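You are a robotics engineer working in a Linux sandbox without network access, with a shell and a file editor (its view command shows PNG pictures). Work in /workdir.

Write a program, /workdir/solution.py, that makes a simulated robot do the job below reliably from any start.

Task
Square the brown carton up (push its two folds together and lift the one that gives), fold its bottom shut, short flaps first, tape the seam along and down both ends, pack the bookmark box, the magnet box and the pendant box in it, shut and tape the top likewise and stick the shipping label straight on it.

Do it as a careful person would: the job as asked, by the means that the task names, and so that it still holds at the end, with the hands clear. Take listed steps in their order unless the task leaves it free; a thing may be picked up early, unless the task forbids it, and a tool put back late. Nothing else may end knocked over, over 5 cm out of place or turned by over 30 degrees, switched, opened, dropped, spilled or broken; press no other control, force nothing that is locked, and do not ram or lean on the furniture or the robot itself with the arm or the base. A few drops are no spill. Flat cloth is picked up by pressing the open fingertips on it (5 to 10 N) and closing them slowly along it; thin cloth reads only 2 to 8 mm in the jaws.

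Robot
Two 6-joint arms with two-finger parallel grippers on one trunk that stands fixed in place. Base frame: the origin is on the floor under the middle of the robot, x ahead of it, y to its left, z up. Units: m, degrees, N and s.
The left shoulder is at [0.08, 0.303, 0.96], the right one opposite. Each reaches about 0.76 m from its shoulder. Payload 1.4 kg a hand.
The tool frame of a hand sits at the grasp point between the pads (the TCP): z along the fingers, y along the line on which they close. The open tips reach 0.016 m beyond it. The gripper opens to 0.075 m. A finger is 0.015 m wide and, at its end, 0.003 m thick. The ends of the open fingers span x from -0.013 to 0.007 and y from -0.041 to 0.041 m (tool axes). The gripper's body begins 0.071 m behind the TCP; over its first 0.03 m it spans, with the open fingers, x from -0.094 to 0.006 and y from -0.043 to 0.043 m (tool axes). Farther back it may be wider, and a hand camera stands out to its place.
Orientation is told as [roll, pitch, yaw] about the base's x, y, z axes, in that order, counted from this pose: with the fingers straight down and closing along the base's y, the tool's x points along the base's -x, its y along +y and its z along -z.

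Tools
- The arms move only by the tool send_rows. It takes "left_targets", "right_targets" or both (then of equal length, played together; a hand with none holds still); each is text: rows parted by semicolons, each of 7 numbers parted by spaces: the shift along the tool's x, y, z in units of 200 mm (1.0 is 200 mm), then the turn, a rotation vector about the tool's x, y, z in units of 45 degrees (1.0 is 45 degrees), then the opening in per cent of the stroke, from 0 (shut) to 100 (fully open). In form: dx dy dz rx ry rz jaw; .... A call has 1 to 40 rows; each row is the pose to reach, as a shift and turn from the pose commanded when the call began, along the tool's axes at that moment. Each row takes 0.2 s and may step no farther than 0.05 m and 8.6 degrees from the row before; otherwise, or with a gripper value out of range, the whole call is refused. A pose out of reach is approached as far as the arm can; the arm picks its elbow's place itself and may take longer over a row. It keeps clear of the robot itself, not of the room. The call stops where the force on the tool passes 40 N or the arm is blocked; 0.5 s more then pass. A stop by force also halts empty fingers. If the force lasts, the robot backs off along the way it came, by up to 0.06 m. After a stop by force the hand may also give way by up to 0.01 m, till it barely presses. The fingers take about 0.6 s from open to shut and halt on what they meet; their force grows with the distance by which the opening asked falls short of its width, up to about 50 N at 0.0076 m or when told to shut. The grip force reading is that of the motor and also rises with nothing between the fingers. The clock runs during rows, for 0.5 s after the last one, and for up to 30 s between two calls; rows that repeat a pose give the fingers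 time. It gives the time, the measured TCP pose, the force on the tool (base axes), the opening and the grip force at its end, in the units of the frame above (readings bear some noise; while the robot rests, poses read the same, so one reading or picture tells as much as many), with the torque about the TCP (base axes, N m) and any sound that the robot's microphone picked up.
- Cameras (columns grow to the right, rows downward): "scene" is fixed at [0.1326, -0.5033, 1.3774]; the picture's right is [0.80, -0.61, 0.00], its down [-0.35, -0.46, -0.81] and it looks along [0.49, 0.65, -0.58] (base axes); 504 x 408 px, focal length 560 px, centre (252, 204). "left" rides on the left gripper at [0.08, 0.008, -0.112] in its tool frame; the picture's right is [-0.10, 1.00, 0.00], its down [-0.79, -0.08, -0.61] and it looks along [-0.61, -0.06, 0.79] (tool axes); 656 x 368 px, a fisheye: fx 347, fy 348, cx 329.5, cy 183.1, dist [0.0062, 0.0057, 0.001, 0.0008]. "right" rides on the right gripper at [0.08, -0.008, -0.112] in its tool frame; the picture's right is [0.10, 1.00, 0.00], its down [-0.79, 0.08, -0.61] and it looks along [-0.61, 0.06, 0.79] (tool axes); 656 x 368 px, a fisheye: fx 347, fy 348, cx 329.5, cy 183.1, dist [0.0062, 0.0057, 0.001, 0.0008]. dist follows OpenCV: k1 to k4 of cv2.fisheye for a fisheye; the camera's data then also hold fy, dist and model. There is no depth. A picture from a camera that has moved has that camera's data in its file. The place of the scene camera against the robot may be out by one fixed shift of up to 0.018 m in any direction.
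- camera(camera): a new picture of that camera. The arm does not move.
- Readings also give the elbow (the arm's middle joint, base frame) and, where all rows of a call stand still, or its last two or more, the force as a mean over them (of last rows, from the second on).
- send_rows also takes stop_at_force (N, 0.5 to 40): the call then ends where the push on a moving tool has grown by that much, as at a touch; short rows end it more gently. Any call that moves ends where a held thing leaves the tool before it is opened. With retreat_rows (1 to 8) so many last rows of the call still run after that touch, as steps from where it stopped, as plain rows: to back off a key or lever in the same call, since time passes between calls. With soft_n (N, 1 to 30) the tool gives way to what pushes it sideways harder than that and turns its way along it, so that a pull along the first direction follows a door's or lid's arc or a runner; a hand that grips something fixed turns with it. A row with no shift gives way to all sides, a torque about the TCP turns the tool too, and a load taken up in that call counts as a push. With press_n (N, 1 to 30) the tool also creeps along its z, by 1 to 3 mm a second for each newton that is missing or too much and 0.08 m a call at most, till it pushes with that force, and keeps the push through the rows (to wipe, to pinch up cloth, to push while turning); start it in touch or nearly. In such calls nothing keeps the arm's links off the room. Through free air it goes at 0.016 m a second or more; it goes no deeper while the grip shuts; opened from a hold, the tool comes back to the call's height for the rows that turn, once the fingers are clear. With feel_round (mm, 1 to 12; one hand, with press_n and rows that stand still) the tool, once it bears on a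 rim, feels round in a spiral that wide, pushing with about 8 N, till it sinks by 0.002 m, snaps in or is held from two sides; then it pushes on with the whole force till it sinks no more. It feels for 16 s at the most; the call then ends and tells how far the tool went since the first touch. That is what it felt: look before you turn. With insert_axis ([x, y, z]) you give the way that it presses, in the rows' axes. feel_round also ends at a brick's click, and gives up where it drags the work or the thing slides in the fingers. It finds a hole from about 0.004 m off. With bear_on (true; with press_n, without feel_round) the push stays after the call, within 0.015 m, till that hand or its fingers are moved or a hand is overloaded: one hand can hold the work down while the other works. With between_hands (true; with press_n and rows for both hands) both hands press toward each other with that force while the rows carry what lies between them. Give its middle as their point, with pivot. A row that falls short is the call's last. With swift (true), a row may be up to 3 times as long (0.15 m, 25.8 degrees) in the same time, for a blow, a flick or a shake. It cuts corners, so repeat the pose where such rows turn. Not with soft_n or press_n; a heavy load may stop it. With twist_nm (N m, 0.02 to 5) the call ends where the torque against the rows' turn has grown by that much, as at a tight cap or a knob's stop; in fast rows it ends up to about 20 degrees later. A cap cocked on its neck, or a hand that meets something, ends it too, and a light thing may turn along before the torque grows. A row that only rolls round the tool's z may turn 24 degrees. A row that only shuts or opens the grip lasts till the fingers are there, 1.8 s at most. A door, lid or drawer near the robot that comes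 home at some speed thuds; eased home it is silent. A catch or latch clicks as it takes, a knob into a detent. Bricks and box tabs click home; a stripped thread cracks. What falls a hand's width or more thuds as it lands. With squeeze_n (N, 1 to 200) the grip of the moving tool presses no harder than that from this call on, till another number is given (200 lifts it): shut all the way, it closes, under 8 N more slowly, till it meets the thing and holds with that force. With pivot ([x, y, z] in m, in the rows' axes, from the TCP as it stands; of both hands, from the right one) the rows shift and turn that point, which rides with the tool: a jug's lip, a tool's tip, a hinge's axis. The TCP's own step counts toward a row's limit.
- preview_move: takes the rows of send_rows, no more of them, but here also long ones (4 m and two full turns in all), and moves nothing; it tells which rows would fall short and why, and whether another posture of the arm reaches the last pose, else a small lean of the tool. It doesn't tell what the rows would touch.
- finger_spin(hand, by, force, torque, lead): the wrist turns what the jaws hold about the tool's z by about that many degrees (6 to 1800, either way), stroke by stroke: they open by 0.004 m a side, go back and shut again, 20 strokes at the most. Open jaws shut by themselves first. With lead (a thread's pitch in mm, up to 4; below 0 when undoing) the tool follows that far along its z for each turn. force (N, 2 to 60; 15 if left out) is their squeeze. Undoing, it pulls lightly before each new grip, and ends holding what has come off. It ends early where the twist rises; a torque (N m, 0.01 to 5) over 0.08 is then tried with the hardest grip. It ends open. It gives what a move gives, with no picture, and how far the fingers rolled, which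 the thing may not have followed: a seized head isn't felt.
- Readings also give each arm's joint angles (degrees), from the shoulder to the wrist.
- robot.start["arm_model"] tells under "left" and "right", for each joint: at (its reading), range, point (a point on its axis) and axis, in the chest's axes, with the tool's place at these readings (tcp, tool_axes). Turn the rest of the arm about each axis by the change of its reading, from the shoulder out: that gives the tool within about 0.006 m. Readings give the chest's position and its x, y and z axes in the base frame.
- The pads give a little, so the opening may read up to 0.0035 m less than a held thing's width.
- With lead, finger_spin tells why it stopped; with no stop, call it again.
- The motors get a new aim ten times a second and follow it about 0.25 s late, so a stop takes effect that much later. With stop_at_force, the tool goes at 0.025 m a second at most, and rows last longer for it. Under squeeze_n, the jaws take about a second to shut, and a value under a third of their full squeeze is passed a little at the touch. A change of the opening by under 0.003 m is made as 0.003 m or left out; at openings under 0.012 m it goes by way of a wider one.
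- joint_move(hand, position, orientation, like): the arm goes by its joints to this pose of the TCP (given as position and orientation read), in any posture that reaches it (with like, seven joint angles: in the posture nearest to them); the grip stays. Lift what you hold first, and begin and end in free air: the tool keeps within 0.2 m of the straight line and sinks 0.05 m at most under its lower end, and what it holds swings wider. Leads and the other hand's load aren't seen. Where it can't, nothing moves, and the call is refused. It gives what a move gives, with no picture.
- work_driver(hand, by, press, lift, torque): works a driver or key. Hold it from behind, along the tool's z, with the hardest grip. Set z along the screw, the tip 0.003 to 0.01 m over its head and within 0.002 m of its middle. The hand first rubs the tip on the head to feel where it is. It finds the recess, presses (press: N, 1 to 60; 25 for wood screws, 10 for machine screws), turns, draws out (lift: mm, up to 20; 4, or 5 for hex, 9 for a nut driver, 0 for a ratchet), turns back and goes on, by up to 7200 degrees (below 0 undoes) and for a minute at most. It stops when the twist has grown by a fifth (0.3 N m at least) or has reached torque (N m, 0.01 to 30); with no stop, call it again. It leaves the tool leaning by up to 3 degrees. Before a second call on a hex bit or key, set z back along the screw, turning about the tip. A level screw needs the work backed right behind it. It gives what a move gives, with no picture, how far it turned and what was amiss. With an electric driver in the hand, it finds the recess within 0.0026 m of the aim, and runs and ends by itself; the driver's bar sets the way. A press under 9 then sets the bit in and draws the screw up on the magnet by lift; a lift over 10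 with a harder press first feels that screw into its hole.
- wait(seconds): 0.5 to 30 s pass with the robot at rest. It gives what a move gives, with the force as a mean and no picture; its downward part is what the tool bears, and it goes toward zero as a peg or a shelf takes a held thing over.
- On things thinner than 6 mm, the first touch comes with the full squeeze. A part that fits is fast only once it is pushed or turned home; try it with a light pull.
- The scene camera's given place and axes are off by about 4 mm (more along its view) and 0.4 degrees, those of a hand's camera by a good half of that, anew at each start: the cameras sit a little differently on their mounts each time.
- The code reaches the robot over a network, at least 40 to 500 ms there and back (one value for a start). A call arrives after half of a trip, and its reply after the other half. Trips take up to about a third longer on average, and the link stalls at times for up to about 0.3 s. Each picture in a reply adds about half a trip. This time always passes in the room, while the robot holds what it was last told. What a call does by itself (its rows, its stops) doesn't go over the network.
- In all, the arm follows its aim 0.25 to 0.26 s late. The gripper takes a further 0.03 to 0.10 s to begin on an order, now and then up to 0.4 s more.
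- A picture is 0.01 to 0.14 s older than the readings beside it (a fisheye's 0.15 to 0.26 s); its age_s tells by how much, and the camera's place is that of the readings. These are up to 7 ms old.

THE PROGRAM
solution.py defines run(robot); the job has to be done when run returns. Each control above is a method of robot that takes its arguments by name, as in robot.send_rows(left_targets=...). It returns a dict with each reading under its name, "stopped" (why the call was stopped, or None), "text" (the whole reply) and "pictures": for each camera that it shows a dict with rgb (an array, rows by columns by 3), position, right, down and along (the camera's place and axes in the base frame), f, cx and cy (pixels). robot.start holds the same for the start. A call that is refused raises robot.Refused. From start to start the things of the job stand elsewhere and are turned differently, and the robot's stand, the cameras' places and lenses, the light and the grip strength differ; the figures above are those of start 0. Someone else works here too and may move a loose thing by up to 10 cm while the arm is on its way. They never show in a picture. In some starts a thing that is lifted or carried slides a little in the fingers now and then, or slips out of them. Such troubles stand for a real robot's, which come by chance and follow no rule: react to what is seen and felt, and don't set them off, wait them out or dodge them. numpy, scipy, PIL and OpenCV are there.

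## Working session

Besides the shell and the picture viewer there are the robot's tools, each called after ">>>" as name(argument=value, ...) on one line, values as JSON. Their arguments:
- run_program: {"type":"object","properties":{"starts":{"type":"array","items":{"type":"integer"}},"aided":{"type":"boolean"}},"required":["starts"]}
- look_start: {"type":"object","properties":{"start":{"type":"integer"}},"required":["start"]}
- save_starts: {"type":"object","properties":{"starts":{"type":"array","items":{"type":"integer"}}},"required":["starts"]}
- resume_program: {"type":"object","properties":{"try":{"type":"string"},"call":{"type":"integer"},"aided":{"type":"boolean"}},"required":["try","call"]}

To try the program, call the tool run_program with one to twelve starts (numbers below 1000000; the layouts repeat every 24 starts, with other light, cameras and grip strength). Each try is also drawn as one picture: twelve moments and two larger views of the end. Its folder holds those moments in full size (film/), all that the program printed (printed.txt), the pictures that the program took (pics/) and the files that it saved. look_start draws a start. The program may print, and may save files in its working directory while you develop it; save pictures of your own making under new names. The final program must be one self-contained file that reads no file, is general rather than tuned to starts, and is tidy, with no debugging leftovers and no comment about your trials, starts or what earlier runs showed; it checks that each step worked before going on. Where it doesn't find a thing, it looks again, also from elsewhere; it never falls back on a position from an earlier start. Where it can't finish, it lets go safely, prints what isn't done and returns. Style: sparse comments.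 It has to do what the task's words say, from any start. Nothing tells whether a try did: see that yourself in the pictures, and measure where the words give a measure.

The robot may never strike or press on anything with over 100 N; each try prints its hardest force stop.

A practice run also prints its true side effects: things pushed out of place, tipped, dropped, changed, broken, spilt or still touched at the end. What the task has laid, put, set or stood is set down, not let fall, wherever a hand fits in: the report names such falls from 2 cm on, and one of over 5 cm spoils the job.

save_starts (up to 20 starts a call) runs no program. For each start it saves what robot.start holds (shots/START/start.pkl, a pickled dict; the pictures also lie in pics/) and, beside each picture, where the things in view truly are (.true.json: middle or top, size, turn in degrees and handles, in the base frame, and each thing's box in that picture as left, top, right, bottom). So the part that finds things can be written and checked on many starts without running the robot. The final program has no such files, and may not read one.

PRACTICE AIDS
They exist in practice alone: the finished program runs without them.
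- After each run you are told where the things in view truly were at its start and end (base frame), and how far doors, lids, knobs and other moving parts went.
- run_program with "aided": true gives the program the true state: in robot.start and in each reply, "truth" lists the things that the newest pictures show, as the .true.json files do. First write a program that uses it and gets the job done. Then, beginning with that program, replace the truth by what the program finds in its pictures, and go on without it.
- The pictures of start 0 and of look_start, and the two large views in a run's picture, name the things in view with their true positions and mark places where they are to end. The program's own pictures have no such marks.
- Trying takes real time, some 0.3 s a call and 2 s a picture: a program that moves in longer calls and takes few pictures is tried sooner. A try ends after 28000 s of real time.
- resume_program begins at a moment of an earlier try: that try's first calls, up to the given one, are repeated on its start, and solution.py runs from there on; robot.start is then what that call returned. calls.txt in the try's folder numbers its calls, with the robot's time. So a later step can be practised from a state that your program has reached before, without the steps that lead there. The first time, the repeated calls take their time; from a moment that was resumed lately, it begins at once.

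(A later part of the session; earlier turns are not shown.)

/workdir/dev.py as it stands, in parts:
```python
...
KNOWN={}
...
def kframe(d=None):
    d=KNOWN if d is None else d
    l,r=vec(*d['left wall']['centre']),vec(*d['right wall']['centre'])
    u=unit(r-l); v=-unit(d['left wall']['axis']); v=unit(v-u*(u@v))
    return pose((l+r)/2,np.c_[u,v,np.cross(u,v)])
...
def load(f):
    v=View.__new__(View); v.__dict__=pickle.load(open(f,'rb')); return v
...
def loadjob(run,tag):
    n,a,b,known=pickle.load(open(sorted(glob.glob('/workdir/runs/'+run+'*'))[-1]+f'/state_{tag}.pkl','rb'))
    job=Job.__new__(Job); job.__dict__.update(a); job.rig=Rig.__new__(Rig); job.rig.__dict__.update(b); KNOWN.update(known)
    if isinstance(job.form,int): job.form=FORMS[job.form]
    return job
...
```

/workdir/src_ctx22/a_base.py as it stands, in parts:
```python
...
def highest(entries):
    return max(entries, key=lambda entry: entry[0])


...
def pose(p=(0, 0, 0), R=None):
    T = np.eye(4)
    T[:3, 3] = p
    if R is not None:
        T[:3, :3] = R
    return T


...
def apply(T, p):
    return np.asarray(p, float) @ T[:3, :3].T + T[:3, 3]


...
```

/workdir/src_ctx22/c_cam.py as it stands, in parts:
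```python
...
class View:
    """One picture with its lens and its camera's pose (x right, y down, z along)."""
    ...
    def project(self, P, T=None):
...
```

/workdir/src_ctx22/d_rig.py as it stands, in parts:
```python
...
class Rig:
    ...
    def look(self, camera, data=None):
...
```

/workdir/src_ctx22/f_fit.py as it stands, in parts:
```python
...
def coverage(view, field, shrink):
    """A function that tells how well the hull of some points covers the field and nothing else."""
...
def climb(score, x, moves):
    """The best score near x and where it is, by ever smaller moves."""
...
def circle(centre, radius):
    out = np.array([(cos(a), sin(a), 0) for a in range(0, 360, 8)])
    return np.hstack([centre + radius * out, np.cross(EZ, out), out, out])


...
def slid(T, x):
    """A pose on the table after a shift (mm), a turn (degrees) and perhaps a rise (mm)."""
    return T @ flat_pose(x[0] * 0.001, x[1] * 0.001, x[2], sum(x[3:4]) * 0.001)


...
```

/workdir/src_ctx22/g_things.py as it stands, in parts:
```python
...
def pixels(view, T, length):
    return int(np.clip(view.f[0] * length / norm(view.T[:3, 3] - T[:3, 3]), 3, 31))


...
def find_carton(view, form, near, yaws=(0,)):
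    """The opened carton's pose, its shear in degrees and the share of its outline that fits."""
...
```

```bash
cd /workdir && sed -n 1,256p src/k_boxes.py
```

```text
# ---------------------------------------------------------------- moving the boxes

GENTLY = {"stop_at_force": 14}
PACKING_LEANS = (-7, 0, -14)
ALL_LEANS = (0, 12, -12, 24, -24, 36, 44, 50)


def box_jaw(name):
    return min(STROKE, BOXES[name][1][1] + 0.024)


def turns(name):
    return range(0, 360, 90 if name == "pendant" else 180)


def grasps(name, leans=ALL_LEANS):
    """Grasps (turn, lean, offset) of a box, the plainest first."""
    offsets = (0.0, -0.03, 0.03) if name == "bookmark" else (0.0,)
    return [(turn + twist, lean, offset) for twist in (0, -7, 7) for offset in offsets for lean in leans for turn in turns(name)]


class Boxes(Place):
    def ease(self, name, T, blocks, hand, grasp):
        H = T @ box_grasp(name, *grasp)
        value = self.slack(hand, [H, up(H, 0.05)], blocks, box_jaw(name))
        return value if value < 0 else min(value, room(hand, self.rig.corrected(hand, H, -1)) * 0.002)

    def graspable(self, name, T, blocks, need=0.011, leans=ALL_LEANS):
        return any(self.ease(name, T, blocks, h, grasp) > need for grasp in grasps(name, leans) for h in HANDS)

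    def packable(self, name, T, blocks, need=0.011):
        """The right hand's grasp with which a box at T can go into the carton, or None."""
        options = [(turn, lean, PACKING_OFFSET) for lean in PACKING_LEANS for turn in turns(name)]
        grasp, value = first_good(options, lambda grasp: self.ease(name, T, blocks, "right", grasp), 0.011)
        return grasp if value > need else None

    def spot_test(self, name, keep_out, suits):
        """Whether a box may be left at a place: free, suitable, and in no other box's way."""
        blocks, balls = self.blocks(name), box_balls(name)
        others = [(rival, T, self.blocks(name, rival)) for rival, T in self.boxes.items() if rival != name]
        others = [entry for entry in others if self.graspable(*entry)]

        def test(S):
            there, here = placed(S, balls), [lying(S, BOXES[name][1])]
            return (self.on_table(S[:3, 3]) > 0.04 and beside(there, blocks) > 0.02 and beside(there, keep_out) > 0.008
                    and suits(S) and all(self.graspable(rival, T, rest + here) for rival, T, rest in others))

        return test

    def carry(self, name, keep_out, suits):
        """Lift a box to the nearest place that suits; tells whether there is one."""
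        T, blocks, test = self.boxes[name], self.blocks(name), self.spot_test(name, keep_out, suits)
        ways = {}
        for need in (0.009, 0.004):
            for hand, grasp in itertools.product(HANDS, grasps(name)):
                if (hand, grasp[1]) not in ways and self.ease(name, T, blocks, hand, grasp) > need:
                    ways[hand, grasp[1]] = grasp
        spots = [self.spot(x, y, yaw) for x in np.arange(0.26, 0.62 - 0.2 * sin(self.facing), 0.025) for y in np.arange(-0.6, self.wall, 0.025)
                 for yaw in range(0, turns(name)[1], 15)]
        for S in filter(test, sorted(spots, key=lambda S: norm(S[:3, 3] - T[:3, 3]))) if ways else ():
            for ((hand, _), grasp), turn in itertools.product(ways.items(), turns(name)):
                across = self.form is not None and hand == "left" and S[1, 3] < self.station[1, 3]
                if not across and self.ease(name, S, blocks, hand, (turn, *grasp[1:])) > 0.008:
                    self.rest(other(hand))
                    if self.pick(name, hand, grasp):
                        self.set_down(hand, name, S, S @ box_grasp(name, turn, *grasp[1:]))
                    return True
        return False

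    def drag_plan(self, T, top, balls, blocks, test):
        """A hand, its pose on a thing's top, and a place close by that passes the test and that it can drag the thing to."""
        def ease(S, hand, press):
            return self.slack(hand, [S @ press, up(S @ press, 0.04)], blocks)

        ways = [(h, pressing(top, bearing, tilt, side)) for h in HANDS for tilt in (40, 55)
                for bearing in range(0, 360, 20) for side in (1, -1)]
        ways = [way for way in ways if ease(T, *way) > 0.004]
        steps = np.arange(-0.14, 0.141, 0.02)
        moves = sorted(itertools.product(steps, steps, (0, -15, 15, -30, 30)), key=lambda m: math.hypot(m[0], m[1], m[2] * 0.002))
        close = min(0.008, beside(placed(T, balls), blocks) - 0.002)
        for x, y, turn in [m for m in moves if math.hypot(m[0], m[1]) > 0.03] if ways else ():
            S = shifted(turned(T, apply(T, top), EZ, turn), (x, y, 0))
            if all(beside(placed(blend(T, S, s), balls), blocks) > close for s in (0.25, 0.5, 0.75, 1)) and test(S):
                way, value = first_good(ways, lambda way: min(ease(blend(T, S, s), *way) for s in (0, 0.5, 1)), 0.012)
                if value > 0.004:
                    return (*way, S)
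        return None

    def drag(self, T, S, presses, force):
        """Slide a thing from T to S under the fingertips, whose poses on it are given for one hand or both."""
        def way(hand):
            A, M, B = [blend(T, S, s) @ presses[hand] for s in (0, 0.5, 1)]
            pull = (B[:3, 3] - A[:3, 3]) / max(gap(A, B)[0], 0.02) * force / 2
            keys = ((A, 0), (A, pull), (M, pull), (B, pull), (B, 0))
            return [A] + [pushing(hand, H, (along - EZ * force, apply(H, TIP))) for H, along in keys]

        self.rest(*[h for h in HANDS if h not in presses])
        for h, press in presses.items():
            self.travel(h, up(T @ press, 0.04), jaw=0.0)
        self.rig.move(speed=0.04, turn=15, hold=1, **{h: way(h) for h in presses})
        st(self.rig, "drag")  # DEBUG
        self.rig.move(speed=0.06, **{h: [up(S @ press, z) for z in (0, 0.04)] for h, press in presses.items()})

    def nudge_box(self, name, keep_out, suits):
        """Drag a box that no grasp can take; tells whether there is a place for it."""
        T, top = self.boxes[name], EZ * BOXES[name][1][2]
        plan = self.drag_plan(T, top, box_balls(name), self.blocks(name), self.spot_test(name, keep_out, suits))
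        if plan and self.locate(name, plan[0], T @ plan[1]):
            self.drag(self.boxes[name], plan[2], {plan[0]: plan[1]}, 6)
            self.boxes[name] = plan[2]
            self.locate(name, plan[0], plan[2] @ plan[1])
        return plan is not None

    def locate(self, name, hand, H):
        """Look at a box again; tells whether it still lies about where it was."""
        old, size = self.boxes[name], BOXES[name][1]
        new = self.inspect(lambda views, near=None: find_box(views, name, near), old[:3, 3], name + " box", hand, H,
                           old[:3, 3] + EZ * size[2], box_jaw(name))
        turn = wrap(heading(new[:3, 0]) - heading(old[:3, 0]), turns(name)[1])
        self.boxes[name] = flat_pose(*new[:2, 3], heading(old[:3, 0]) + turn)
        return norm(new[:3, 3] - old[:3, 3]) < 0.015 and abs(turn) < 9

    def sidestep(self, name, hand, H):
        """How far the box lies to the side of a leaning grasp, as the hand sees it in that posture."""
        B, (colour, size) = self.boxes[name], BOXES[name]
        T = tip_at(apply(B, EZ * size[2] / 2), H[:3, :3], (-0.02, 0, 0.085))
        if self.slack(hand, [T], self.blocks(), box_jaw(name), self.partner(hand)) < 0.006:
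            return 0.0
        self.travel(hand, T, jaw=box_jaw(name))
        view = self.snapshot(hand)
        cover = coverage(view, box_field(view, colour, B), 2)
        value, step = highest((cover(apply(B, size * CORNERS) + H[:3, 1] * s), s) for s in np.arange(-0.02, 0.021, 0.002))
        print("      sidestep", value, step)  # DEBUG
        return step * (value > 50)

    def pick(self, name, hand, grasp):
        rig = self.rig
        if not self.locate(name, hand, self.boxes[name] @ box_grasp(name, *grasp)):
            return False
        H = self.boxes[name] @ box_grasp(name, *grasp)
        if self.ease(name, self.boxes[name], self.blocks(name), hand, grasp) < 0.002:
            return False
        if grasp[1] > 20:
            H = H @ pose(EY * self.sidestep(name, hand, H))
        self.travel(hand, up(H, 0.05), jaw=box_jaw(name))
        stop = rig.move(speed=0.05, hold=1, options=GENTLY, **{hand: H})
        st(rig, f"pick {name} {grasp}", [hand])  # DEBUG
        if not stop and rig.at[hand][2, 3] < H[2, 3] + 0.008:
            if abs(rig.grip(hand, 10) - BOXES[name][1][1]) < 0.006:
                self.load[hand] = placed(inv(box_grasp(name, *grasp)), box_balls(name))
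                self.carried = (hand, name, self.boxes.pop(name), H)
                rig.move(speed=0.06, hold=1, **{hand: up(H, 0.04)})
                return True
        rig.release(hand, box_jaw(name))
        rig.move(**{hand: up(H, 0.06)})
        return False

    def set_down(self, hand, name, place, H):
        rig = self.rig
        self.travel(hand, up(H, 0.04))
        rig.move(speed=0.05, hold=1, options=GENTLY, **{hand: H})
        rig.release(hand, box_jaw(name))
        self.load[hand], self.carried, self.boxes[name] = None, None, place
        rig.move(**{hand: up(H, 0.06)})

    def clear_table(self, keep_out):
        """Move the boxes that lie in the way, or that the carton would hide, to where they can be fetched later."""
        standing = Block(up(self.station, OPEN.height / 2), OPEN.half + 0.008)

        def improve(name):
            T, now, later = self.boxes[name], self.blocks(name), self.blocks(name, "carton") + [standing]
            if beside(placed(T, box_balls(name)), keep_out) > 0 and self.graspable(name, T, later, 0.008):
                return False
            return (self.carry(name, keep_out, lambda S: S[1, 3] < self.station[1, 3] and self.packable(name, S, later))
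                    or self.carry(name, keep_out + [self.staging()], lambda S: self.graspable(name, S, later))
                    or self.carry(name, keep_out, lambda S: self.graspable(name, S, later))
                    or self.nudge_box(name, keep_out, lambda S: self.graspable(name, S, later))
                    or not self.graspable(name, T, now, 0.004) and self.nudge_box(name, [], lambda S: self.graspable(name, S, now)))

        for _ in range(10):
            if not any(map(improve, list(self.boxes))):
                break

    def staging(self):
        """Where the left hand passes boxes to the right one."""
        return Block(self.station @ pose((-0.2, -0.06, 0)), (0.1, 0.11, 0.05))

    def make_way(self, name):
        """Move a box that lies beside the named one or where that is to be passed on."""
        zones = [self.staging(), lying(self.boxes[name], BOXES[name][1] + 0.08)]
        for rival, T in list(self.boxes.items()):
            if rival != name and beside(placed(T, box_balls(rival)), zones) < 0:
                blocks = self.blocks(rival, name)
                if any(self.carry(rival, some, lambda S: self.graspable(rival, S, blocks)) for some in (zones, zones[:1])
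                       if beside(placed(T, box_balls(rival)), some) < 0):
                    return True
        return False

    def fetch(self, name):
        """Get a box into the right hand, by way of the table if need be; returns the grasp."""
        views = []
        for _ in range(12):
            T, blocks = self.boxes[name], self.blocks(name)
            grasp = self.packable(name, T, blocks, 0.004)

            def handy(S):
                return self.graspable(name, S, blocks, leans=ALL_LEANS[:3])

            if grasp:
                self.rest("left")
                if self.pick(name, "right", grasp):
                    return grasp
            elif not (self.carry(name, [], lambda S: self.packable(name, S, blocks)) or self.make_way(name)
                      or not handy(T) and (self.carry(name, [], handy) or self.nudge_box(name, [], handy))
                      or not self.graspable(name, T, blocks) and self.nudge_box(name, [], lambda S: self.graspable(name, S, blocks))):
                if len(views) > 1:
                    break
                hand = HANDS[int(T[1, 3] < self.station[1, 3])]
                self.rest(other(hand))
                views += self.view_from(hand, T[:3, 3], avoid=views)
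                self.boxes[name] = self.hunt(lambda views: find_box(views, name, T[:3, 3], 0.2), name + " box", T[:3, 3], views)
        raise Failed(f"the {name} box cannot be taken")

    def lies_inside(self, name):
        middle, views = apply(self.carton, (0, 0, 0.05)), []
        for _ in range(2):
            views += self.view_from("right", middle, (0.3, 0.36), (72, 90), avoid=views, show=apply(self.carton, INSIDE))
            if views and box_area(views[-1], name, self.carton) > 0.17:
                return True
        return False

    def pack(self, name):
        rig = self.rig
        for _ in range(3):
            if name not in self.boxes:
                break
            self.rest("left")
            self.measure("right")
            lean = self.fetch(name)[1]
            way = packing_way(self.carton, name, lean)
            self.travel("right", way[0])
            try:
                stop = rig.move(right=way[1:], speed=0.05, turn=20, hold=1, options=GENTLY)
            except Slipped:
                stop = None
            st(rig, "seat", ["right"]); rig.look("right")  # DEBUG
            out = [T for T in way[::-1] if T[2, 3] > rig.at["right"][2, 3] + 0.005] or way[:1]
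            if stop and rig.at["right"][2, 3] > way[-1][2, 3] + 0.012:
                rig.move(right=out, speed=0.06, turn=20)
                self.set_down(*self.carried)
            else:
                rig.release("right", BOXES[name][1][1] + 0.007)
                self.load["right"], self.carried = None, None
                rig.move(right=out, speed=0.06, turn=20)
        if name in self.boxes or not self.lies_inside(name):
            raise Failed(f"the {name} box does not go in")
```

```bash
cd /workdir && python3 pics.py 116_start1073 566 600 3 1.0; sed -n 1,95p src/g_things.py
```

```text
569=611_left 582=624_right 585=627_right 592=635_right 597=640_right 598=641_scene
# ---------------------------------------------------------------- the things and how they are found

BOXES = {"bookmark": ("purple", vec(0.15, 0.045, 0.022)), "magnet": ("teal", vec(0.1, 0.052, 0.03)),
         "pendant": ("yellow", vec(0.054, 0.054, 0.034))}
CORNERS = np.array(list(itertools.product((-0.5, 0, 0.5), (-0.5, 0.5), (0, 1))))
LABEL_HALF, FEEDER_TOP = vec(0.057, 0.038), 0.075
HALF_L, HALF_W = 0.1135, 0.0785
FOLD_A, FOLD_B, FLAP_END = -0.11, 0.26, 0.126


def flat_edges():
    low, high = 0.0068, 0.0122
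    rims = [strand((FOLD_B, -0.048, high), (FOLD_B, 0.048, high), EX), strand((FOLD_A, -0.048, low), (FOLD_A, 0.048, low), -EX)]
    slots = []
    for s in (-1, 1):
        rims += [strand((FOLD_A, s * 0.1238, low), (0.04, s * 0.1238, high), s * EY),
                 strand((0.042, s * FLAP_END, high), (FOLD_B, s * FLAP_END, high), s * EY),
                 strand((0.258, s * 0.052, high), (0.258, s * 0.124, high), EX),
                 strand((-0.106, s * 0.052, low), (-0.106, s * 0.124, low), -EX)]
        slots.append(strand((0.04, s * 0.052, high), (0.04, s * 0.124, high), EX))
    return np.vstack(rims), np.vstack(slots)


FLAT_RIMS, FLAT_SLOTS = flat_edges()


def around(T, spread, step):
    return heading(T[:3, 0]) + np.arange(-spread, spread + 1, step)


def sharpest(views, point, count=3):
    """The views that see a point and its surroundings from nearest and steepest."""
    ring = point + np.array([(0, 0, 0)] + [(0.05 * cos(a), 0.05 * sin(a), 0) for a in range(0, 360, 45)])

    def merit(view):
        ray = view.T[:3, 3] - point
        return (1 - sample(view.hidden, view.project(ring), 1.0).mean()) ** 3 * ray[2] / norm(ray) ** 2

    return sorted(views, key=merit, reverse=True)[:count]


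def pixels(view, T, length):
    return int(np.clip(view.f[0] * length / norm(view.T[:3, 3] - T[:3, 3]), 3, 31))


def spot_flat(views, near=None, spread=0.0):
    middle = (FOLD_A + FOLD_B) / 2
    yaws = np.arange(-177, -15, 3) if near is None else around(near, 12, 2)
    T, score = search(views, "brown", TABLE + 0.01, lambda x, y: rectangle(x, y, (FOLD_B - middle, FLAP_END), 0.03),
                      0.26, yaws, None if near is None else apply(near, (middle, 0, 0)), spread)
    return T @ pose((-middle, 0, 0)) if score > 0.25 else None


def find_flat(views):
    T = spot_flat(views)
    if T is not None:
        T, share = refine(views, [v.field("warm") for v in views], FLAT_RIMS, T)
        return T if share > 0.45 else None


def box_field(view, colour, T):
    """A box's pixels: those of about its colour, and its print, which is brighter than the table round it."""
    ring = view.project(apply(T, [(r * cos(a), r * sin(a), 0) for r in (0.07, 0.1) for a in range(0, 360, 10)]))
    grey = (sample(view.saturation, ring) < 0.15) & (sample(view.hidden, ring, 1.0) < 0.01)
    table = np.median(sample(view.light, ring)[grey] if grey.any() else view.light)
    vivid = (np.abs(wrap(view.hue - HUES[colour][0])) < 40) * (view.saturation / HUES[colour][2] - 0.25) / 0.6
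    close = cv2.distanceTransform((vivid < 0.4).astype(np.uint8), cv2.DIST_L2, 3) < 2 * pixels(view, T, 0.009)
    return filled(np.clip(np.maximum(vivid, close * (view.light - table - 0.15) / 0.3), 0, 1), pixels(view, T, 0.01))


def find_box(views, name, near=None, spread=0.14):
    colour, size = BOXES[name]
    T, score = search(views, colour, TABLE + size[2] * 0.8, lambda x, y: rectangle(x, y, size / 2), size[0] / 2 + 0.04,
                      np.arange(0, 90 if size[0] == size[1] else 180, 6), near, spread, 7, 0.1)
    if score < 0.18:
        return None
    views = sharpest(views, T[:3, 3])
    top = size * np.array([(x, y, 1) for x in np.linspace(-0.45, 0.45, 12) for y in np.linspace(-0.45, 0.45, 12)])
    starts = [vec(0, 0, yaw) for yaw in ((0, -30, 30) if size[0] == size[1] else (0,))]
    for some in (views, views[:1])[:len(views)]:
        fields = [box_field(v, colour, T) for v in some]
        covers = [coverage(v, f, 2) for v, f in zip(some, fields)]
        x = highest(climb(lambda x: sum(c(apply(slid(T, x), size * CORNERS)) for c in covers), x, np.diag([3, 3, 2])) for x in starts)[1]
        found, share = refine(some, fields, cuboid(size * (-0.5, -0.5, 0), size * (0.5, 0.5, 1), 0.004), slid(T, x), (6, 4, 3))
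        hued = sample(some[0].field(colour, 5), some[0].project(apply(found, top))).mean()
        print(f"      box {name} {len(some)} {score:.2f} {x} {share:.2f} {hued:.2f}")  # DEBUG
        if share > 0.45 and hued > 0.05:
            return found
    return None


INSIDE = np.array([(x, y, 0.035) for x in np.linspace(-0.1, 0.1, 21) for y in np.linspace(-0.065, 0.065, 14)])


def box_area(view, name, C):
```

View /workdir/v/m.png

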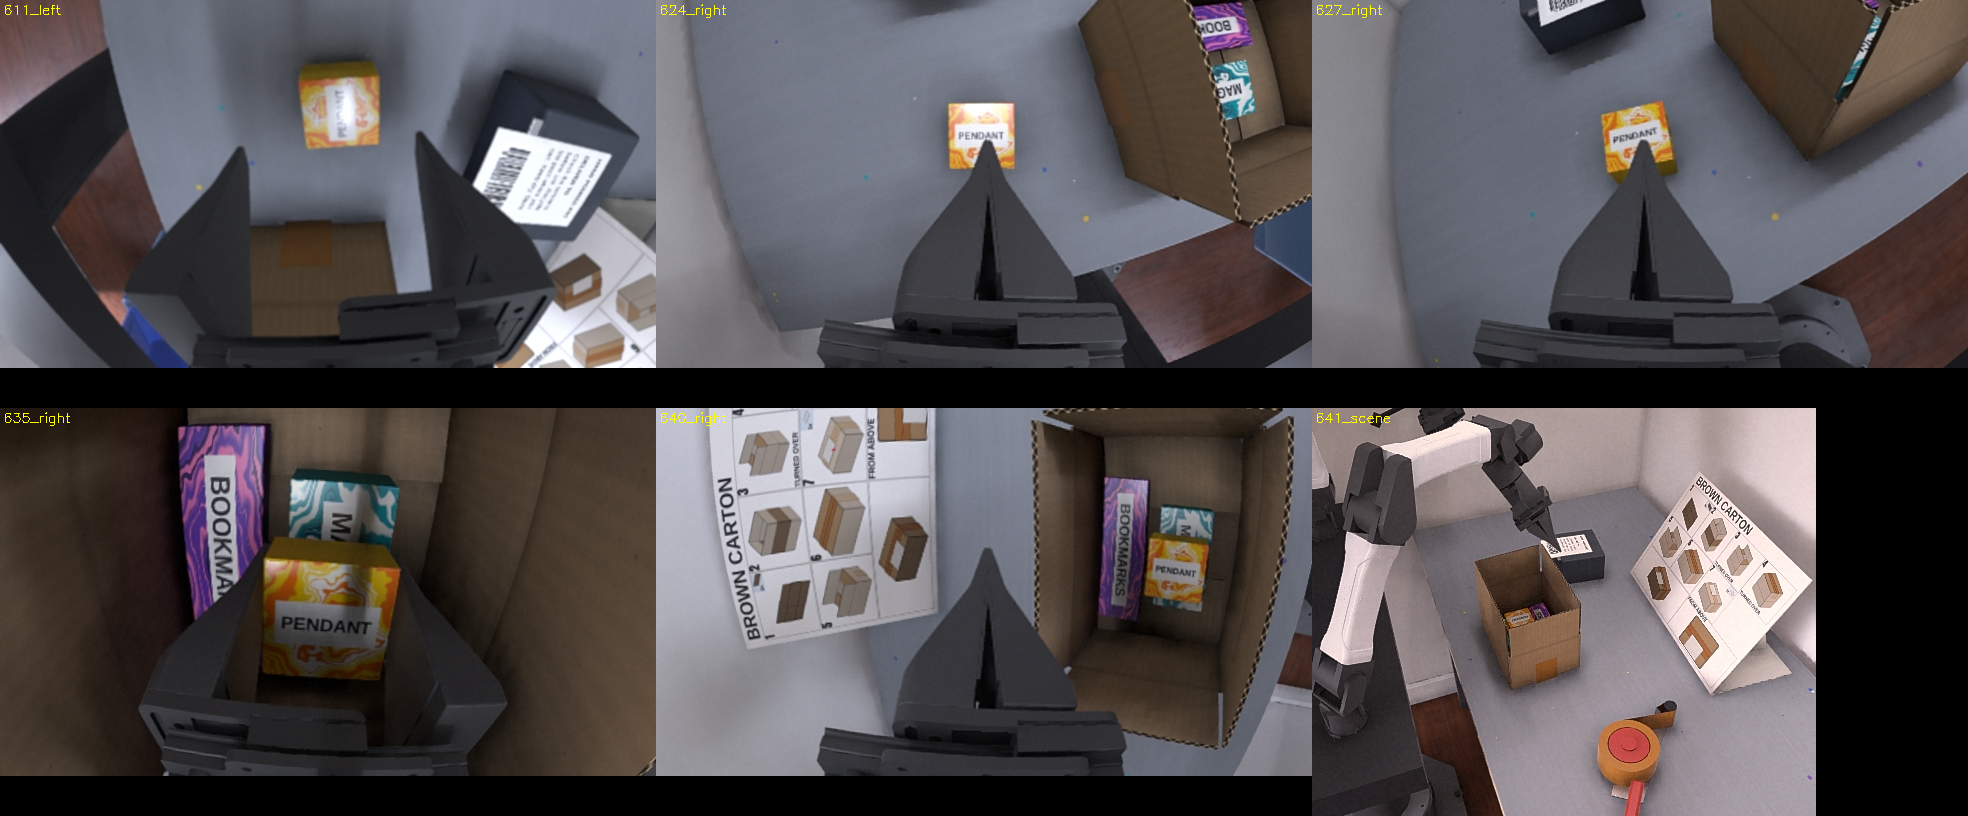

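```bash
cd /workdir && sed -n 95,236p src/i_poses.py; sed -n 1,138p src/f_fit.py | grep -n "^def \|\"\"\"" 
```

```text
def on_short_flap(C, hand, deck, angle, force=0.0, off=0.0):
    """Past level the fingers move toward the crease, so that the camera stays above the long flaps."""
    n, radius, far = inward(C, hand), np.interp(angle, (105, 135, 160), (0.057, 0.044, 0.036)), stretch(C, hand)
    R = end_axes(C, hand, np.interp(angle, (0, 60, 110, 140), (30, 25, 14, 3)) + 9 * far, 20 + 10 * far)
    return on_flap(hand, apply(C, (0, 0.01 * far - 0.012, deck - 0.0065)) - n * 0.11, n, angle, radius, R, force, off)


def on_long_flap(C, hand, deck, angle, force=0.0, off=0.0, way=1):
    """The left hand pushes the near flap, the right hand hooks the far one: inward, or (way -1) outward."""
    s = MIRROR[hand]
    R = end_axes(C, hand, 36, np.interp(angle, (0, 70), (33, 20)))
    hinge = apply(C, (s * np.interp(angle, (30, 80), (0, 0.012)), s * 0.075, deck - 0.0022))
    return on_flap(hand, hinge, -way * s * C[:3, 1], angle, 0.057, R, force, off)


def over_long_flap(C, hand, deck):
    """Above the upright flap; the right hand pitches on, which spares reach."""
    T = up(on_long_flap(C, hand, deck, 0, off=0.015), 0.037)
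    return tip_at(apply(T, TIP), rot(C[:3, 0], 6 * (hand == "right")) @ T[:3, :3])


def astride(C, height, force=0.0, along=-0.07):
    """The open left fingers on both long flaps."""
    point, far = apply(C, (along, 0, height)), stretch(C, "left")
    ahead = rot(EZ, 22 * far) @ C[:3, 0] * (1 + 0.25 * far)
    return pushing("left", tip_at(point, aim(ahead - EZ, -ahead), (0.007, 0, 0.016)), (-EZ * force, point))


def steadying(C, height, style, force=0.0):
    """The shut left fingers on the top, out of the gun's way."""
    along, across, bearing, slope, roll = style
    ahead, point = C[:3, 0] * cos(bearing) - C[:3, 1] * sin(bearing), apply(C, (along, across, height))
    R = aim(ahead * cos(slope) - EZ * sin(slope), -ahead) @ rot(EZ, roll)
    return pushing("left", tip_at(point, R), (-EZ * force, point))


# The gun's frame lies on the table under it. It is turned with one grasp and worked with the other.
GUN_WEIGHT, GUN_MASS, ROLLER = 4.7, vec(0.025, -0.005, 0.026), vec(0.1415, -0.0505, 0.029)
TURNING = pose((-0.058, -0.018, 0.024), aim(EX * sin(25) - EZ * cos(25), -EX))
WORKING = pose((-0.046, -0.018, 0.024), aim(-EZ, EX))
GUN_GRASPS = [TURNING, WORKING] + [pose(TURNING[:3, 3], aim(EX * sin(a) - EZ * cos(a), side * EX))
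                                   for side, a in ((-1, 0), (-1, 40), (1, 20), (1, -15))]
GUN_BALLS = np.vstack([chain((-0.145, -0.018, 0.029, 0.017), (-0.02, -0.018, 0.029, 0.017), 6),
                       [(0.037 + 0.03 * cos(a), 0.0075 + 0.03 * sin(a), 0.029, 0.029) for a in range(0, 360, 45)],
                       [(0.095, -0.035, 0.029, 0.029), (*ROLLER, 0.024)]])


def bearing_gun(G, grasp, *loads):
    return pushing("right", G @ grasp, (EZ * GUN_WEIGHT, apply(G, GUN_MASS)), *loads)


def upended(G, angle):
    """The gun raised about its nose."""
    return turned(G, apply(G, (0.15, 0, 0)) * (1, 1, 0) + EZ * TABLE, np.cross(EZ, G[:3, 0]), angle)


def by_handle(G, angle, side, tilt):
    """The hand on its handle's end meanwhile, tilted toward the nose."""
    return pose(apply(upended(G, angle), (-0.12, -0.018, 0.033)), aim(G[:3, 0] * sin(tilt) - EZ * cos(tilt), side * G[:3, 0]))


def rolling(C, along, height, lean):
    """The gun with its roller's axle at this place over the seam, its handle leaning to the left."""
    u = C[:3, 0]
    x, y = u * sin(lean) - EZ * cos(lean), u * cos(lean) + EZ * sin(lean)
    return tip_at(apply(C, (along, 0, height)), np.column_stack([x, y, np.cross(x, y)]), ROLLER)


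def taping(C, along, height, lean, force=0.0, bearing=90.0):
    """The right hand's pose for it; bearing tells from where the roller presses: 0 right, 90 above, 180 left."""
    G = rolling(C, along, height, lean)
    return bearing_gun(G, WORKING, (-(C[:3, 0] * cos(bearing) + EZ * sin(bearing)) * force, apply(G, ROLLER)))


def tearing_off(deck, lean):
    return (-0.128, deck + 0.03, lean * 0.8), (-0.1, deck + 0.075, lean * 0.5), (-0.05, deck + 0.105, lean * 0.2)


def box_balls(name):
    size = BOXES[name][1]
    r = size[2] / 2
    xs, ys = [np.linspace(-1, 1, math.ceil(s / r / 2) + 1) * (s / 2 - 0.7 * r) for s in size[:2]]
    return np.array([(x, y, r, r) for x in xs for y in ys])


def box_grasp(name, turn, lean, offset=0.0):
    """The hand in a box's frame; it leans toward its camera's side and grips that much off the middle."""
    tips = 0.008 if name == "bookmark" else 0.012
    height = tips + 0.016 * cos(lean) + max(0.008 * sin(lean), -0.013 * sin(lean))
    return flat_pose(0, 0, turn, 0) @ pose((offset, 0, height), aim(-EZ * cos(lean) - EX * sin(lean), EX))


def pressing(point, bearing, tilt, side):
    """Shut fingers with the long edge of their tip on a level face."""
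    ahead = vec(cos(bearing), sin(bearing), 0)
    return tip_at(point, aim(ahead * sin(tilt) - EZ * cos(tilt), side * np.cross(EZ, ahead)))


PACKING_OFFSET = 0.016
# Across the carton, the level set on, and the hand's tilt toward the robot, which lifts the wrist over the far flap.
SEATS = {"bookmark": (0.041, FLOOR, 18), "magnet": (-0.023, FLOOR, 0), "pendant": (-0.016, FLOOR + 0.032, 0)}


def packing_way(C, name, lean):
    """Poses of the right hand from above the flaps down to the box's seat; the heel goes in before the camera."""
    across, floor, tilt = SEATS[name]
    held = box_grasp(name, 0, lean, PACKING_OFFSET)
    reach = BOXES[name][1] / 2
    height = floor + held[2, 3] * cos(tilt) + 0.6 * reach[1] * sin(tilt) + 0.4 * reach[0] * abs(sin(lean + 7))
    height = max(height, 0.047 - 0.1 * sin(tilt))
    keys = ((0.03, 0.005, 0.235, 18), (0.03, 0.003, 0.17, 8), (0.03, 0, 0.115, tilt / 2), (0.014, across * 0.8, 0.09, tilt),
            (0.014, across, max(0.072, height + 0.008), tilt), (PACKING_OFFSET, across, height, tilt))
    return [C @ pose((a, b, z), rot(EX, t) @ box_grasp(name, 0, -7)[:3, :3]) for a, b, z, t in keys]


LABEL_PLACE, LABEL_JAW = vec(0, -0.029, SHUT.height), 0.036
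FEEDER_BACK = vec(0.069, 0, FEEDER_TOP)
FEEDER_BALLS = np.array([(x, y, 0.04, 0.02) for x in np.linspace(-0.035, 0.066, 5) for y in (-0.039, 0, 0.039)])


def label_axes(side, twist, pitch, roll=0.0):
    """The hand with its camera on either side; it twists within the pads' plane, so that the label only bends across."""
    return aim(EX * cos(pitch) - EZ * sin(pitch), side * EY) @ rot(EY, twist) @ rot(EZ, roll)


def peeling(label, side, twist, pitch, roll):
    """The left hand's poses: before the label's free end, on it, and on the way out and up."""
    keys = ((0.047, 0.012), (0.03, 0), (0, 0), (0.032, 0.005), (0.06, 0.052), (0.06, 0.124))
    return [label @ tip_at((0.015 - LABEL_HALF[0] - out, 0, FEEDER_TOP + height),
                           label_axes(side, twist, pitch, roll * (0.3 + out / 0.08)), (0, 0, 0.016)) for out, height in keys]


def laying(C, side, twist):
    """Its poses as it lays the label on the near flap, and as it leaves."""
    keys = ((-0.045, 0.11), (-0.043, 0.067), (-0.05, 0.042), (-0.057, 0.015), (-0.09, 0.022), (-0.14, 0.07))
    return [C @ pose(LABEL_PLACE + (along, 0, height), label_axes(side, twist, 20)) for along, height in keys]


def dabbing(C, pitch, along, across, height, force=0.0):
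    """The shut right fingers over the label."""
    point = apply(C, LABEL_PLACE + (along, across, height))
    return pushing("right", tip_at(point, end_axes(C, "right", 25, pitch)), (-EZ * force, point))
6:def level_map(views, fields, z, low, high):
7:    """Mean of the fields over the views on the level z, and how many views see each cell."""
19:def search(views, colour, z, stencil, size, yaws, near=None, spread=0.0, gaps=1, unseen=0.4):
20:    """The flat pose at which stencil(x, y) (1 in, -1 out, else 0) best matches a colour, and its score."""
40:def rectangle(x, y, half, rim=0.016):
45:def coverage(view, field, shrink):
46:    """A function that tells how well the hull of some points covers the field and nothing else."""
57:def climb(score, x, moves):
58:    """The best score near x and where it is, by ever smaller moves."""
69:def strand(a, b, *normals, step=0.006):
70:    """Rows (point, tangent, normal, second normal) along an edge, short of its ends."""
76:def cuboid(low, high, step=0.006):
89:def circle(centre, radius):
94:def trace(view, field, edges, T, reach, eye=None, groove=False):
95:    """Seek the outline's edges along their normals. Returns points, their pixels and normals, and the number tried."""
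121:def misfit(view, marks, T, eye=None):
125:def slid(T, x):
126:    """A pose on the table after a shift (mm), a turn (degrees) and perhaps a rise (mm)."""
130:def refine(views, fields, edges, T, reaches=(14, 8, 4, 3), rise=False):
131:    """Slide and turn a pose on the table till its outline fits. Also gives the share of the outline that does."""
```

```bash
cd /workdir && sed -n 76,130p dev.py; cat pics.py; grep -l "repose\|rig.look(" t*.py | tail -5; sed -n 45,68p src/f_fit.py; sed -n 125,138p src/f_fit.py
```

```text
    return job
def report(job):
    s='   '
    K=KNOWN
    if job.carton is not None and job.form is None: s+='flat '+err(job.carton,K.get('brown carton'))
    elif job.carton is not None:
        try:
            T=kframe(); d=apply(inv(job.carton),T[:3,3])*1000
            s+='carton true-in-frame %s yaw %.1f z-axis %s'%(d.round(0),wrap(heading(T[:3,0])-heading(job.carton[:3,0]),180),T[:3,2].round(2))
        except Exception as e: s+=repr(e)
    s+=' '+angles()+' | '+' '.join(k[0]+' '+err(T,K.get(k+' box'),90)+' |' for k,T in job.boxes.items())+' gun '+err(job.gun,K.get('red tape gun'))
    print(s)
def devrun(robot,resume=None,upto=99,before=None):
    job=begin(robot,Job,resume); job.report=None; del job.report
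    first=0 if not resume else int(resume[1])+1
    try:
        if before: before(job)
        for i,(name,step) in enumerate(job.steps()):
            if first<=i<=upto:
                t=time.process_time(); print('--',i,name,time.strftime('%H:%M:%S'))
                job.attempt(step); job.rig.look('scene'); report(job); print('   cpu %.0f'%(time.process_time()-t)); save(job,str(i))
    except Exception:
        print('\n'.join(l for l in traceback.format_exc().splitlines() if l.startswith('  File') or not l.startswith(' '))[-700:]); st(job.rig,'END')
    return job
def picview(png,cast=None):
    d=json.load(open(png[:-4]+'.json')); d['rgb']=cv2.imread(png)[...,::-1]
    return View(d,cast)
def runviews(run,rig):
    # (name, view) for every picture of a run, posed as the rig would
    import re
    R=sorted(glob.glob('/workdir/runs/'+run+'*'))[-1]; reads=[]
    for blk in re.split(r'(?m)^#',open(R+'/texts.txt').read())[1:]:
        g=lambda k:eval(re.search(k+r': (.*)',blk)[1])
        reads.append({h:(pose(g(h+'_position'),from_rpy(g(h+'_orientation'))),g(h+'_opening')) for h in HANDS})
    for f in sorted(glob.glob(R+'/pics/*.png'),key=lambda f:int(os.path.basename(f).split('_')[0])):
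        cam=f[:-4].split('_')[-1]
        if cam=='scene': continue
        d=json.load(open(f[:-4]+'.json')); d['rgb']=cv2.imread(f)[...,::-1]
        r=min(reads,key=lambda r:norm(apply(r[cam][0],(0.08,-0.008*MIRROR[cam],-0.112))-d['position']))
        for h in HANDS: rig.read[h]=r[h][0]; rig.at[h]=rig.corrected(h,r[h][0]); rig.last[h+'_opening']=r[h][1]
        yield os.path.basename(f)[:-4],rig.look(cam,d)
def loadjob(run,tag):
    n,a,b,known=pickle.load(open(sorted(glob.glob('/workdir/runs/'+run+'*'))[-1]+f'/state_{tag}.pkl','rb'))
    job=Job.__new__(Job); job.__dict__.update(a); job.rig=Rig.__new__(Rig); job.rig.__dict__.update(b); KNOWN.update(known)
    if isinstance(job.form,int): job.form=FORMS[job.form]
    return job
def overlay(v,P,name):
    im=v.rgb[...,::-1].copy(); im[v.hidden>0.5]//=2
    for u in v.project(P): cv2.circle(im,(int(round(u[0]*16)),int(round(u[1]*16))),12,(0,255,0),-1,shift=4)
    cv2.imwrite(name,im)
def surveyed(run,start):
    # calibrate offline on the survey pictures of a run
    class R: pass
    r=R(); r.start=pickle.load(open(f'/workdir/shots/{start%24}/start.pkl','rb')); rig=Rig(r)
    named=list(runviews(f'{run}_start{start}',rig))[:26]; views=[v for _,v in named]
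import glob,os,sys
R='/workdir/runs/'+sys.argv[1]; a,b=int(sys.argv[2]),int(sys.argv[3]); flt=sys.argv[6] if len(sys.argv)>6 else ''
calls=[l.split() for l in open(R+'/calls.txt') if l[0].isdigit()]
cams=[int(c[0]) for c in calls if c[3]=='camera']
pics=sorted([os.path.basename(f) for f in glob.glob(R+'/pics/*.png') if not os.path.basename(f).startswith('000')],key=lambda f:int(f.split('_')[0]))
L=[(c,p) for c,p in zip(cams[len(cams)-len(pics):],pics) if a<=c<=b and flt in p]
print(' '.join(f'{c}={p[:-4]}' for c,p in L)); os.system(f'python3 /workdir/mont.py {sys.argv[4]} {sys.argv[5]} '+' '.join(R+'/pics/'+p for c,p in L))
t11.py
t19.py
t32.py
t73.py
t73b.py
def coverage(view, field, shrink):
    """A function that tells how well the hull of some points covers the field and nothing else."""
    weight = cv2.resize((field - 0.45) * (1 - view.hidden), None, fx=1 / shrink, fy=1 / shrink, interpolation=cv2.INTER_AREA)

    def score(points):
        mask, uv = np.zeros(weight.shape, np.uint8), np.clip(view.project(points), -500, 1200)
        cv2.fillConvexPoly(mask, cv2.convexHull((((uv + 0.5) / shrink - 0.5) * 16).astype(np.int32)), 1, shift=4)
        return float(weight[mask > 0].sum())

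    return score


def climb(score, x, moves):
    """The best score near x and where it is, by ever smaller moves."""
    best = score(x)
    for size in (4, 2, 1, 0.5):
        for _ in range(30):
            value, trial = highest((score(x + s * d), x + s * d) for s in (-size, size) for d in moves)
            if value <= best:
                break
            best, x = value, trial
    return best, x


def slid(T, x):
    """A pose on the table after a shift (mm), a turn (degrees) and perhaps a rise (mm)."""
    return T @ flat_pose(x[0] * 0.001, x[1] * 0.001, x[2], sum(x[3:4]) * 0.001)


def refine(views, fields, edges, T, reaches=(14, 8, 4, 3), rise=False):
    """Slide and turn a pose on the table till its outline fits. Also gives the share of the outline that does."""
    x, errors, tried = np.zeros(3 + rise), np.zeros(0), 0
    for reach in reaches:
        marks = [trace(v, f, edges, slid(T, x), reach) for v, f in zip(views, fields)]
        fit = least_squares(lambda x: np.concatenate([misfit(v, m, slid(T, x)) for v, m in zip(views, marks)] + [x / 25]),
                            x, loss="cauchy", f_scale=max(1.0, reach / 4), max_nfev=25)
        x, errors, tried = fit.x, fit.fun[:-len(x)], sum(m[3] for m in marks)
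    return slid(T, x), float((np.abs(errors) < 2).sum() / max(tried, 25))
```

```bash
cd /workdir && cat > t110.py <<'E'
from dev import *
import io,contextlib,re
out=[];tiles=[]
for f in sorted(glob.glob('runs/*/state_9.pkl')):
    run=f.split('/')[1]
    if int(run[:3])<104: continue
    R='runs/'+run
    job=loadjob(run,'9'); n=pickle.load(open(f,'rb'))[0]
    calls=[l.split() for l in open(R+'/calls.txt') if l[0].isdigit()]
    cams=[int(c[0]) for c in calls if c[3]=='camera']
    pics=sorted([os.path.basename(g) for g in glob.glob(R+'/pics/*.png') if not os.path.basename(g).startswith('000')],key=lambda f:int(f.split('_')[0]))
    L=[(c,p) for c,p in zip(cams[len(cams)-len(pics):],pics) if c<=n and 'right' in p]
    png=R+'/pics/'+L[-1][1]
    d=json.load(open(png[:-4]+'.json')); d['rgb']=cv2.imread(png)[...,::-1]
    v=job.rig.look('right',d); K=kframe(); C=job.carton
    true=(vec(*KNOWN['pendant box']['centre'])-K[:3,3])@C[:3,:3]
    out.append((run,v.__dict__,C,true))
pickle.dump(out,open('pend.pkl','wb'))
E
python3 t110.py; cat > t111.py <<'E'
from dev import *
import io,contextlib
tiles=[]
for run,d,C,true in pickle.load(open('pend.pkl','rb')):
    v=View.__new__(View); v.__dict__=d
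    with contextlib.redirect_stdout(io.StringIO()): C2,_,share=find_carton(v,OPEN,C)
    colour,size=BOXES['pendant']; seat=C@pose((0,*SEATS['pendant'][:2]))
    field=v.field(colour,pixels(v,seat,0.012))
    cover=coverage(v,field,2)
    val,x=highest(climb(lambda x:cover(apply(slid(seat,x),size*CORNERS)),vec(a,0,0),np.diag([3,3,3])) for a in (-20,0,20))
    P=slid(seat,x)
    print(run,'true',(true*1000).round(),'est',x,'rel own',((inv(C2)@P)[:2,3]*1000).round(),round(share,2),round(val))
    im=v.rgb[...,::-1].copy(); im[field>0.5]=im[field>0.5]//2+(120,0,0)
    for u in v.project(apply(P,size*CORNERS)): cv2.circle(im,(int(u[0]),int(u[1])),2,(0,255,0),-1)
    u=v.project(apply(P,size*CORNERS)).mean(0); tiles.append(cv2.getRectSubPix(im,(160,160),tuple(map(float,u))))
tiles+= [tiles[0]*0]*(-len(tiles)%10)
cv2.imwrite('v/m.png',np.vstack([np.hstack(tiles[i:i+10]) for i in range(0,len(tiles),10)]))
E
python3 t111.py | tr -s ' '
```

```text
104_start74 true [ 2. -13. 2.] est [5.5 0. 4.5] rel own [ 4. -15.] 0.98 2
104_start75 true [ -3. -10. 1.] est [-0.5 1.5 -3. ] rel own [ -8. -12.] 0.97 -102
104_start76 true [ 3. -12. 2.] est [13.5 1.5 1.5] rel own [ -0. -15.] 0.98 -11
104_start77 true [ 2. -10. 2.] est [4. 0. 3.] rel own [ 3. -15.] 0.81 -102
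104_start80 true [ 2. -14. 2.] est [ 6. 0. -3.] rel own [ 1. -14.] 0.98 -34
104_start91 true [-11. -9. 1.] est [-0.5 0. 4.5] rel own [ 0. -13.] 0.79 -135
104_start92 true [ -6. -13. 1.] est [ 2.5 0. -6. ] rel own [-10. -15.] 1.02 -127
104_start93 true [ -4. -13. 2.] est [-1. 0. -3.] rel own [ -2. -14.] 0.78 20
107_start1008 true [ -7. -15. 2.] est [-4.5 0. -3. ] rel own [ -7. -16.] 0.93 -76
107_start1009 true [ -4. -10. 2.] est [3. 0. 0.] rel own [ 0. -14.] 0.81 -213
107_start1013 true [-6. -9. 2.] est [2.5 0. 4.5] rel own [ -6. -14.] 1.0 -218
107_start1017 true [-6. -8. 2.] est [-5.5 4.5 -1.5] rel own [ -6. -11.] 0.82 493
107_start102 true [-10. -15. 2.] est [-15. 42. -3.] rel own [ -2. -19.] 0.88 7
107_start1025 true [ -3. -14. 2.] est [2. 3. 4.5] rel own [ -1. -13.] 0.86 20
107_start1026 true [ 2. -14. 2.] est [ 7.5 -3. -1.5] rel own [ 6. -17.] 0.76 -41
107_start1029 true [-10. -15. 2.] est [-1. 1.5 -1.5] rel own [-12. -16.] 0.97 19
109_start1010 true [ -1. -10. 1.] est [1.5 0. 0. ] rel own [ 1. -13.] 0.75 -144
109_start1011 true [ -4. -13. 2.] est [ 4. 3. -1.5] rel own [ -7. -13.] 1.0 74
109_start1016 true [ -8. -10. 2.] est [1. 1.5 1.5] rel own [-10. -12.] 1.0 66
109_start1017 true [ 0. -12. 2.] est [2. 1.5 1.5] rel own [ 2. -13.] 0.81 -52
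109_start1023 true [ -5. -15. 2.] est [ 4. 1.5 -3. ] rel own [ -7. -16.] 0.98 -87
109_start1027 true [ -7. -13. 2.] est [-2.5 -1.5 1.5] rel own [ -5. -16.] 0.86 -89
109_start1028 true [ -2. -12. 2.] est [ 6.5 0. -1.5] rel own [ -4. -14.] 1.0 -25
109_start1031 true [ -9. -14. 2.] est [0. 1.5 1.5] rel own [-12. -14.] 0.97 66
111_start1041 true [ -9. -14. 2.] est [-5. 1.5 3. ] rel own [ -8. -15.] 0.98 6
111_start1049 true [ -5. -10. 2.] est [-1. 0. 0.] rel own [ -7. -12.] 0.98 49
112_start1030 true [ 4. -12. 2.] est [ 5.5 1.5 -3. ] rel own [ -1. -18.] 1.0 -36
112_start1050 true [-3. -8. 2.] est [4.5 0. 0. ] rel own [ 3. -12.] 0.8 -40
115_start1018 true [ -3. -11. 2.] est [3. 0. 0.] rel own [ -5. -13.] 0.94 -42
115_start1019 true [ -3. -12. 2.] est [ 4. -1.5 0. ] rel own [ 2. -14.] 0.76 -44
115_start1020 true [ 4. -13. 2.] est [ 4. 0. -3.] rel own [ 5. -15.] 0.83 -137
115_start1021 true [ -6. -12. 2.] est [1.5 0. 1.5] rel own [ -8. -14.] 1.0 -20
115_start1022 true [ -4. -14. 2.] est [0.5 0. 0. ] rel own [ -3. -17.] 0.83 35
116_start1073 true [-12. -12. 2.] est [-5.5 1.5 0. ] rel own [-17. -14.] 0.95 32
116_start1150 true [ 2. -8. 2.] est [6. 3. 1.5] rel own [ -1. -10.] 0.98 30
116_start1174 true [ -7. -15. 2.] est [ 0.5 0. -1.5] rel own [-10. -16.] 0.97 39
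116_start1198 true [-12. -16. 2.] est [-3. -1.5 -1.5] rel own [ -3. -18.] 0.83 70
116_start1222 true [-4. -9. 2.] est [ 1. -1.5 0. ] rel own [ -5. -12.] 1.0 53
116_start1246 true [ -4. -15. 2.] est [-2. -3. 1.5] rel own [ -7. -17.] 0.98 109
```

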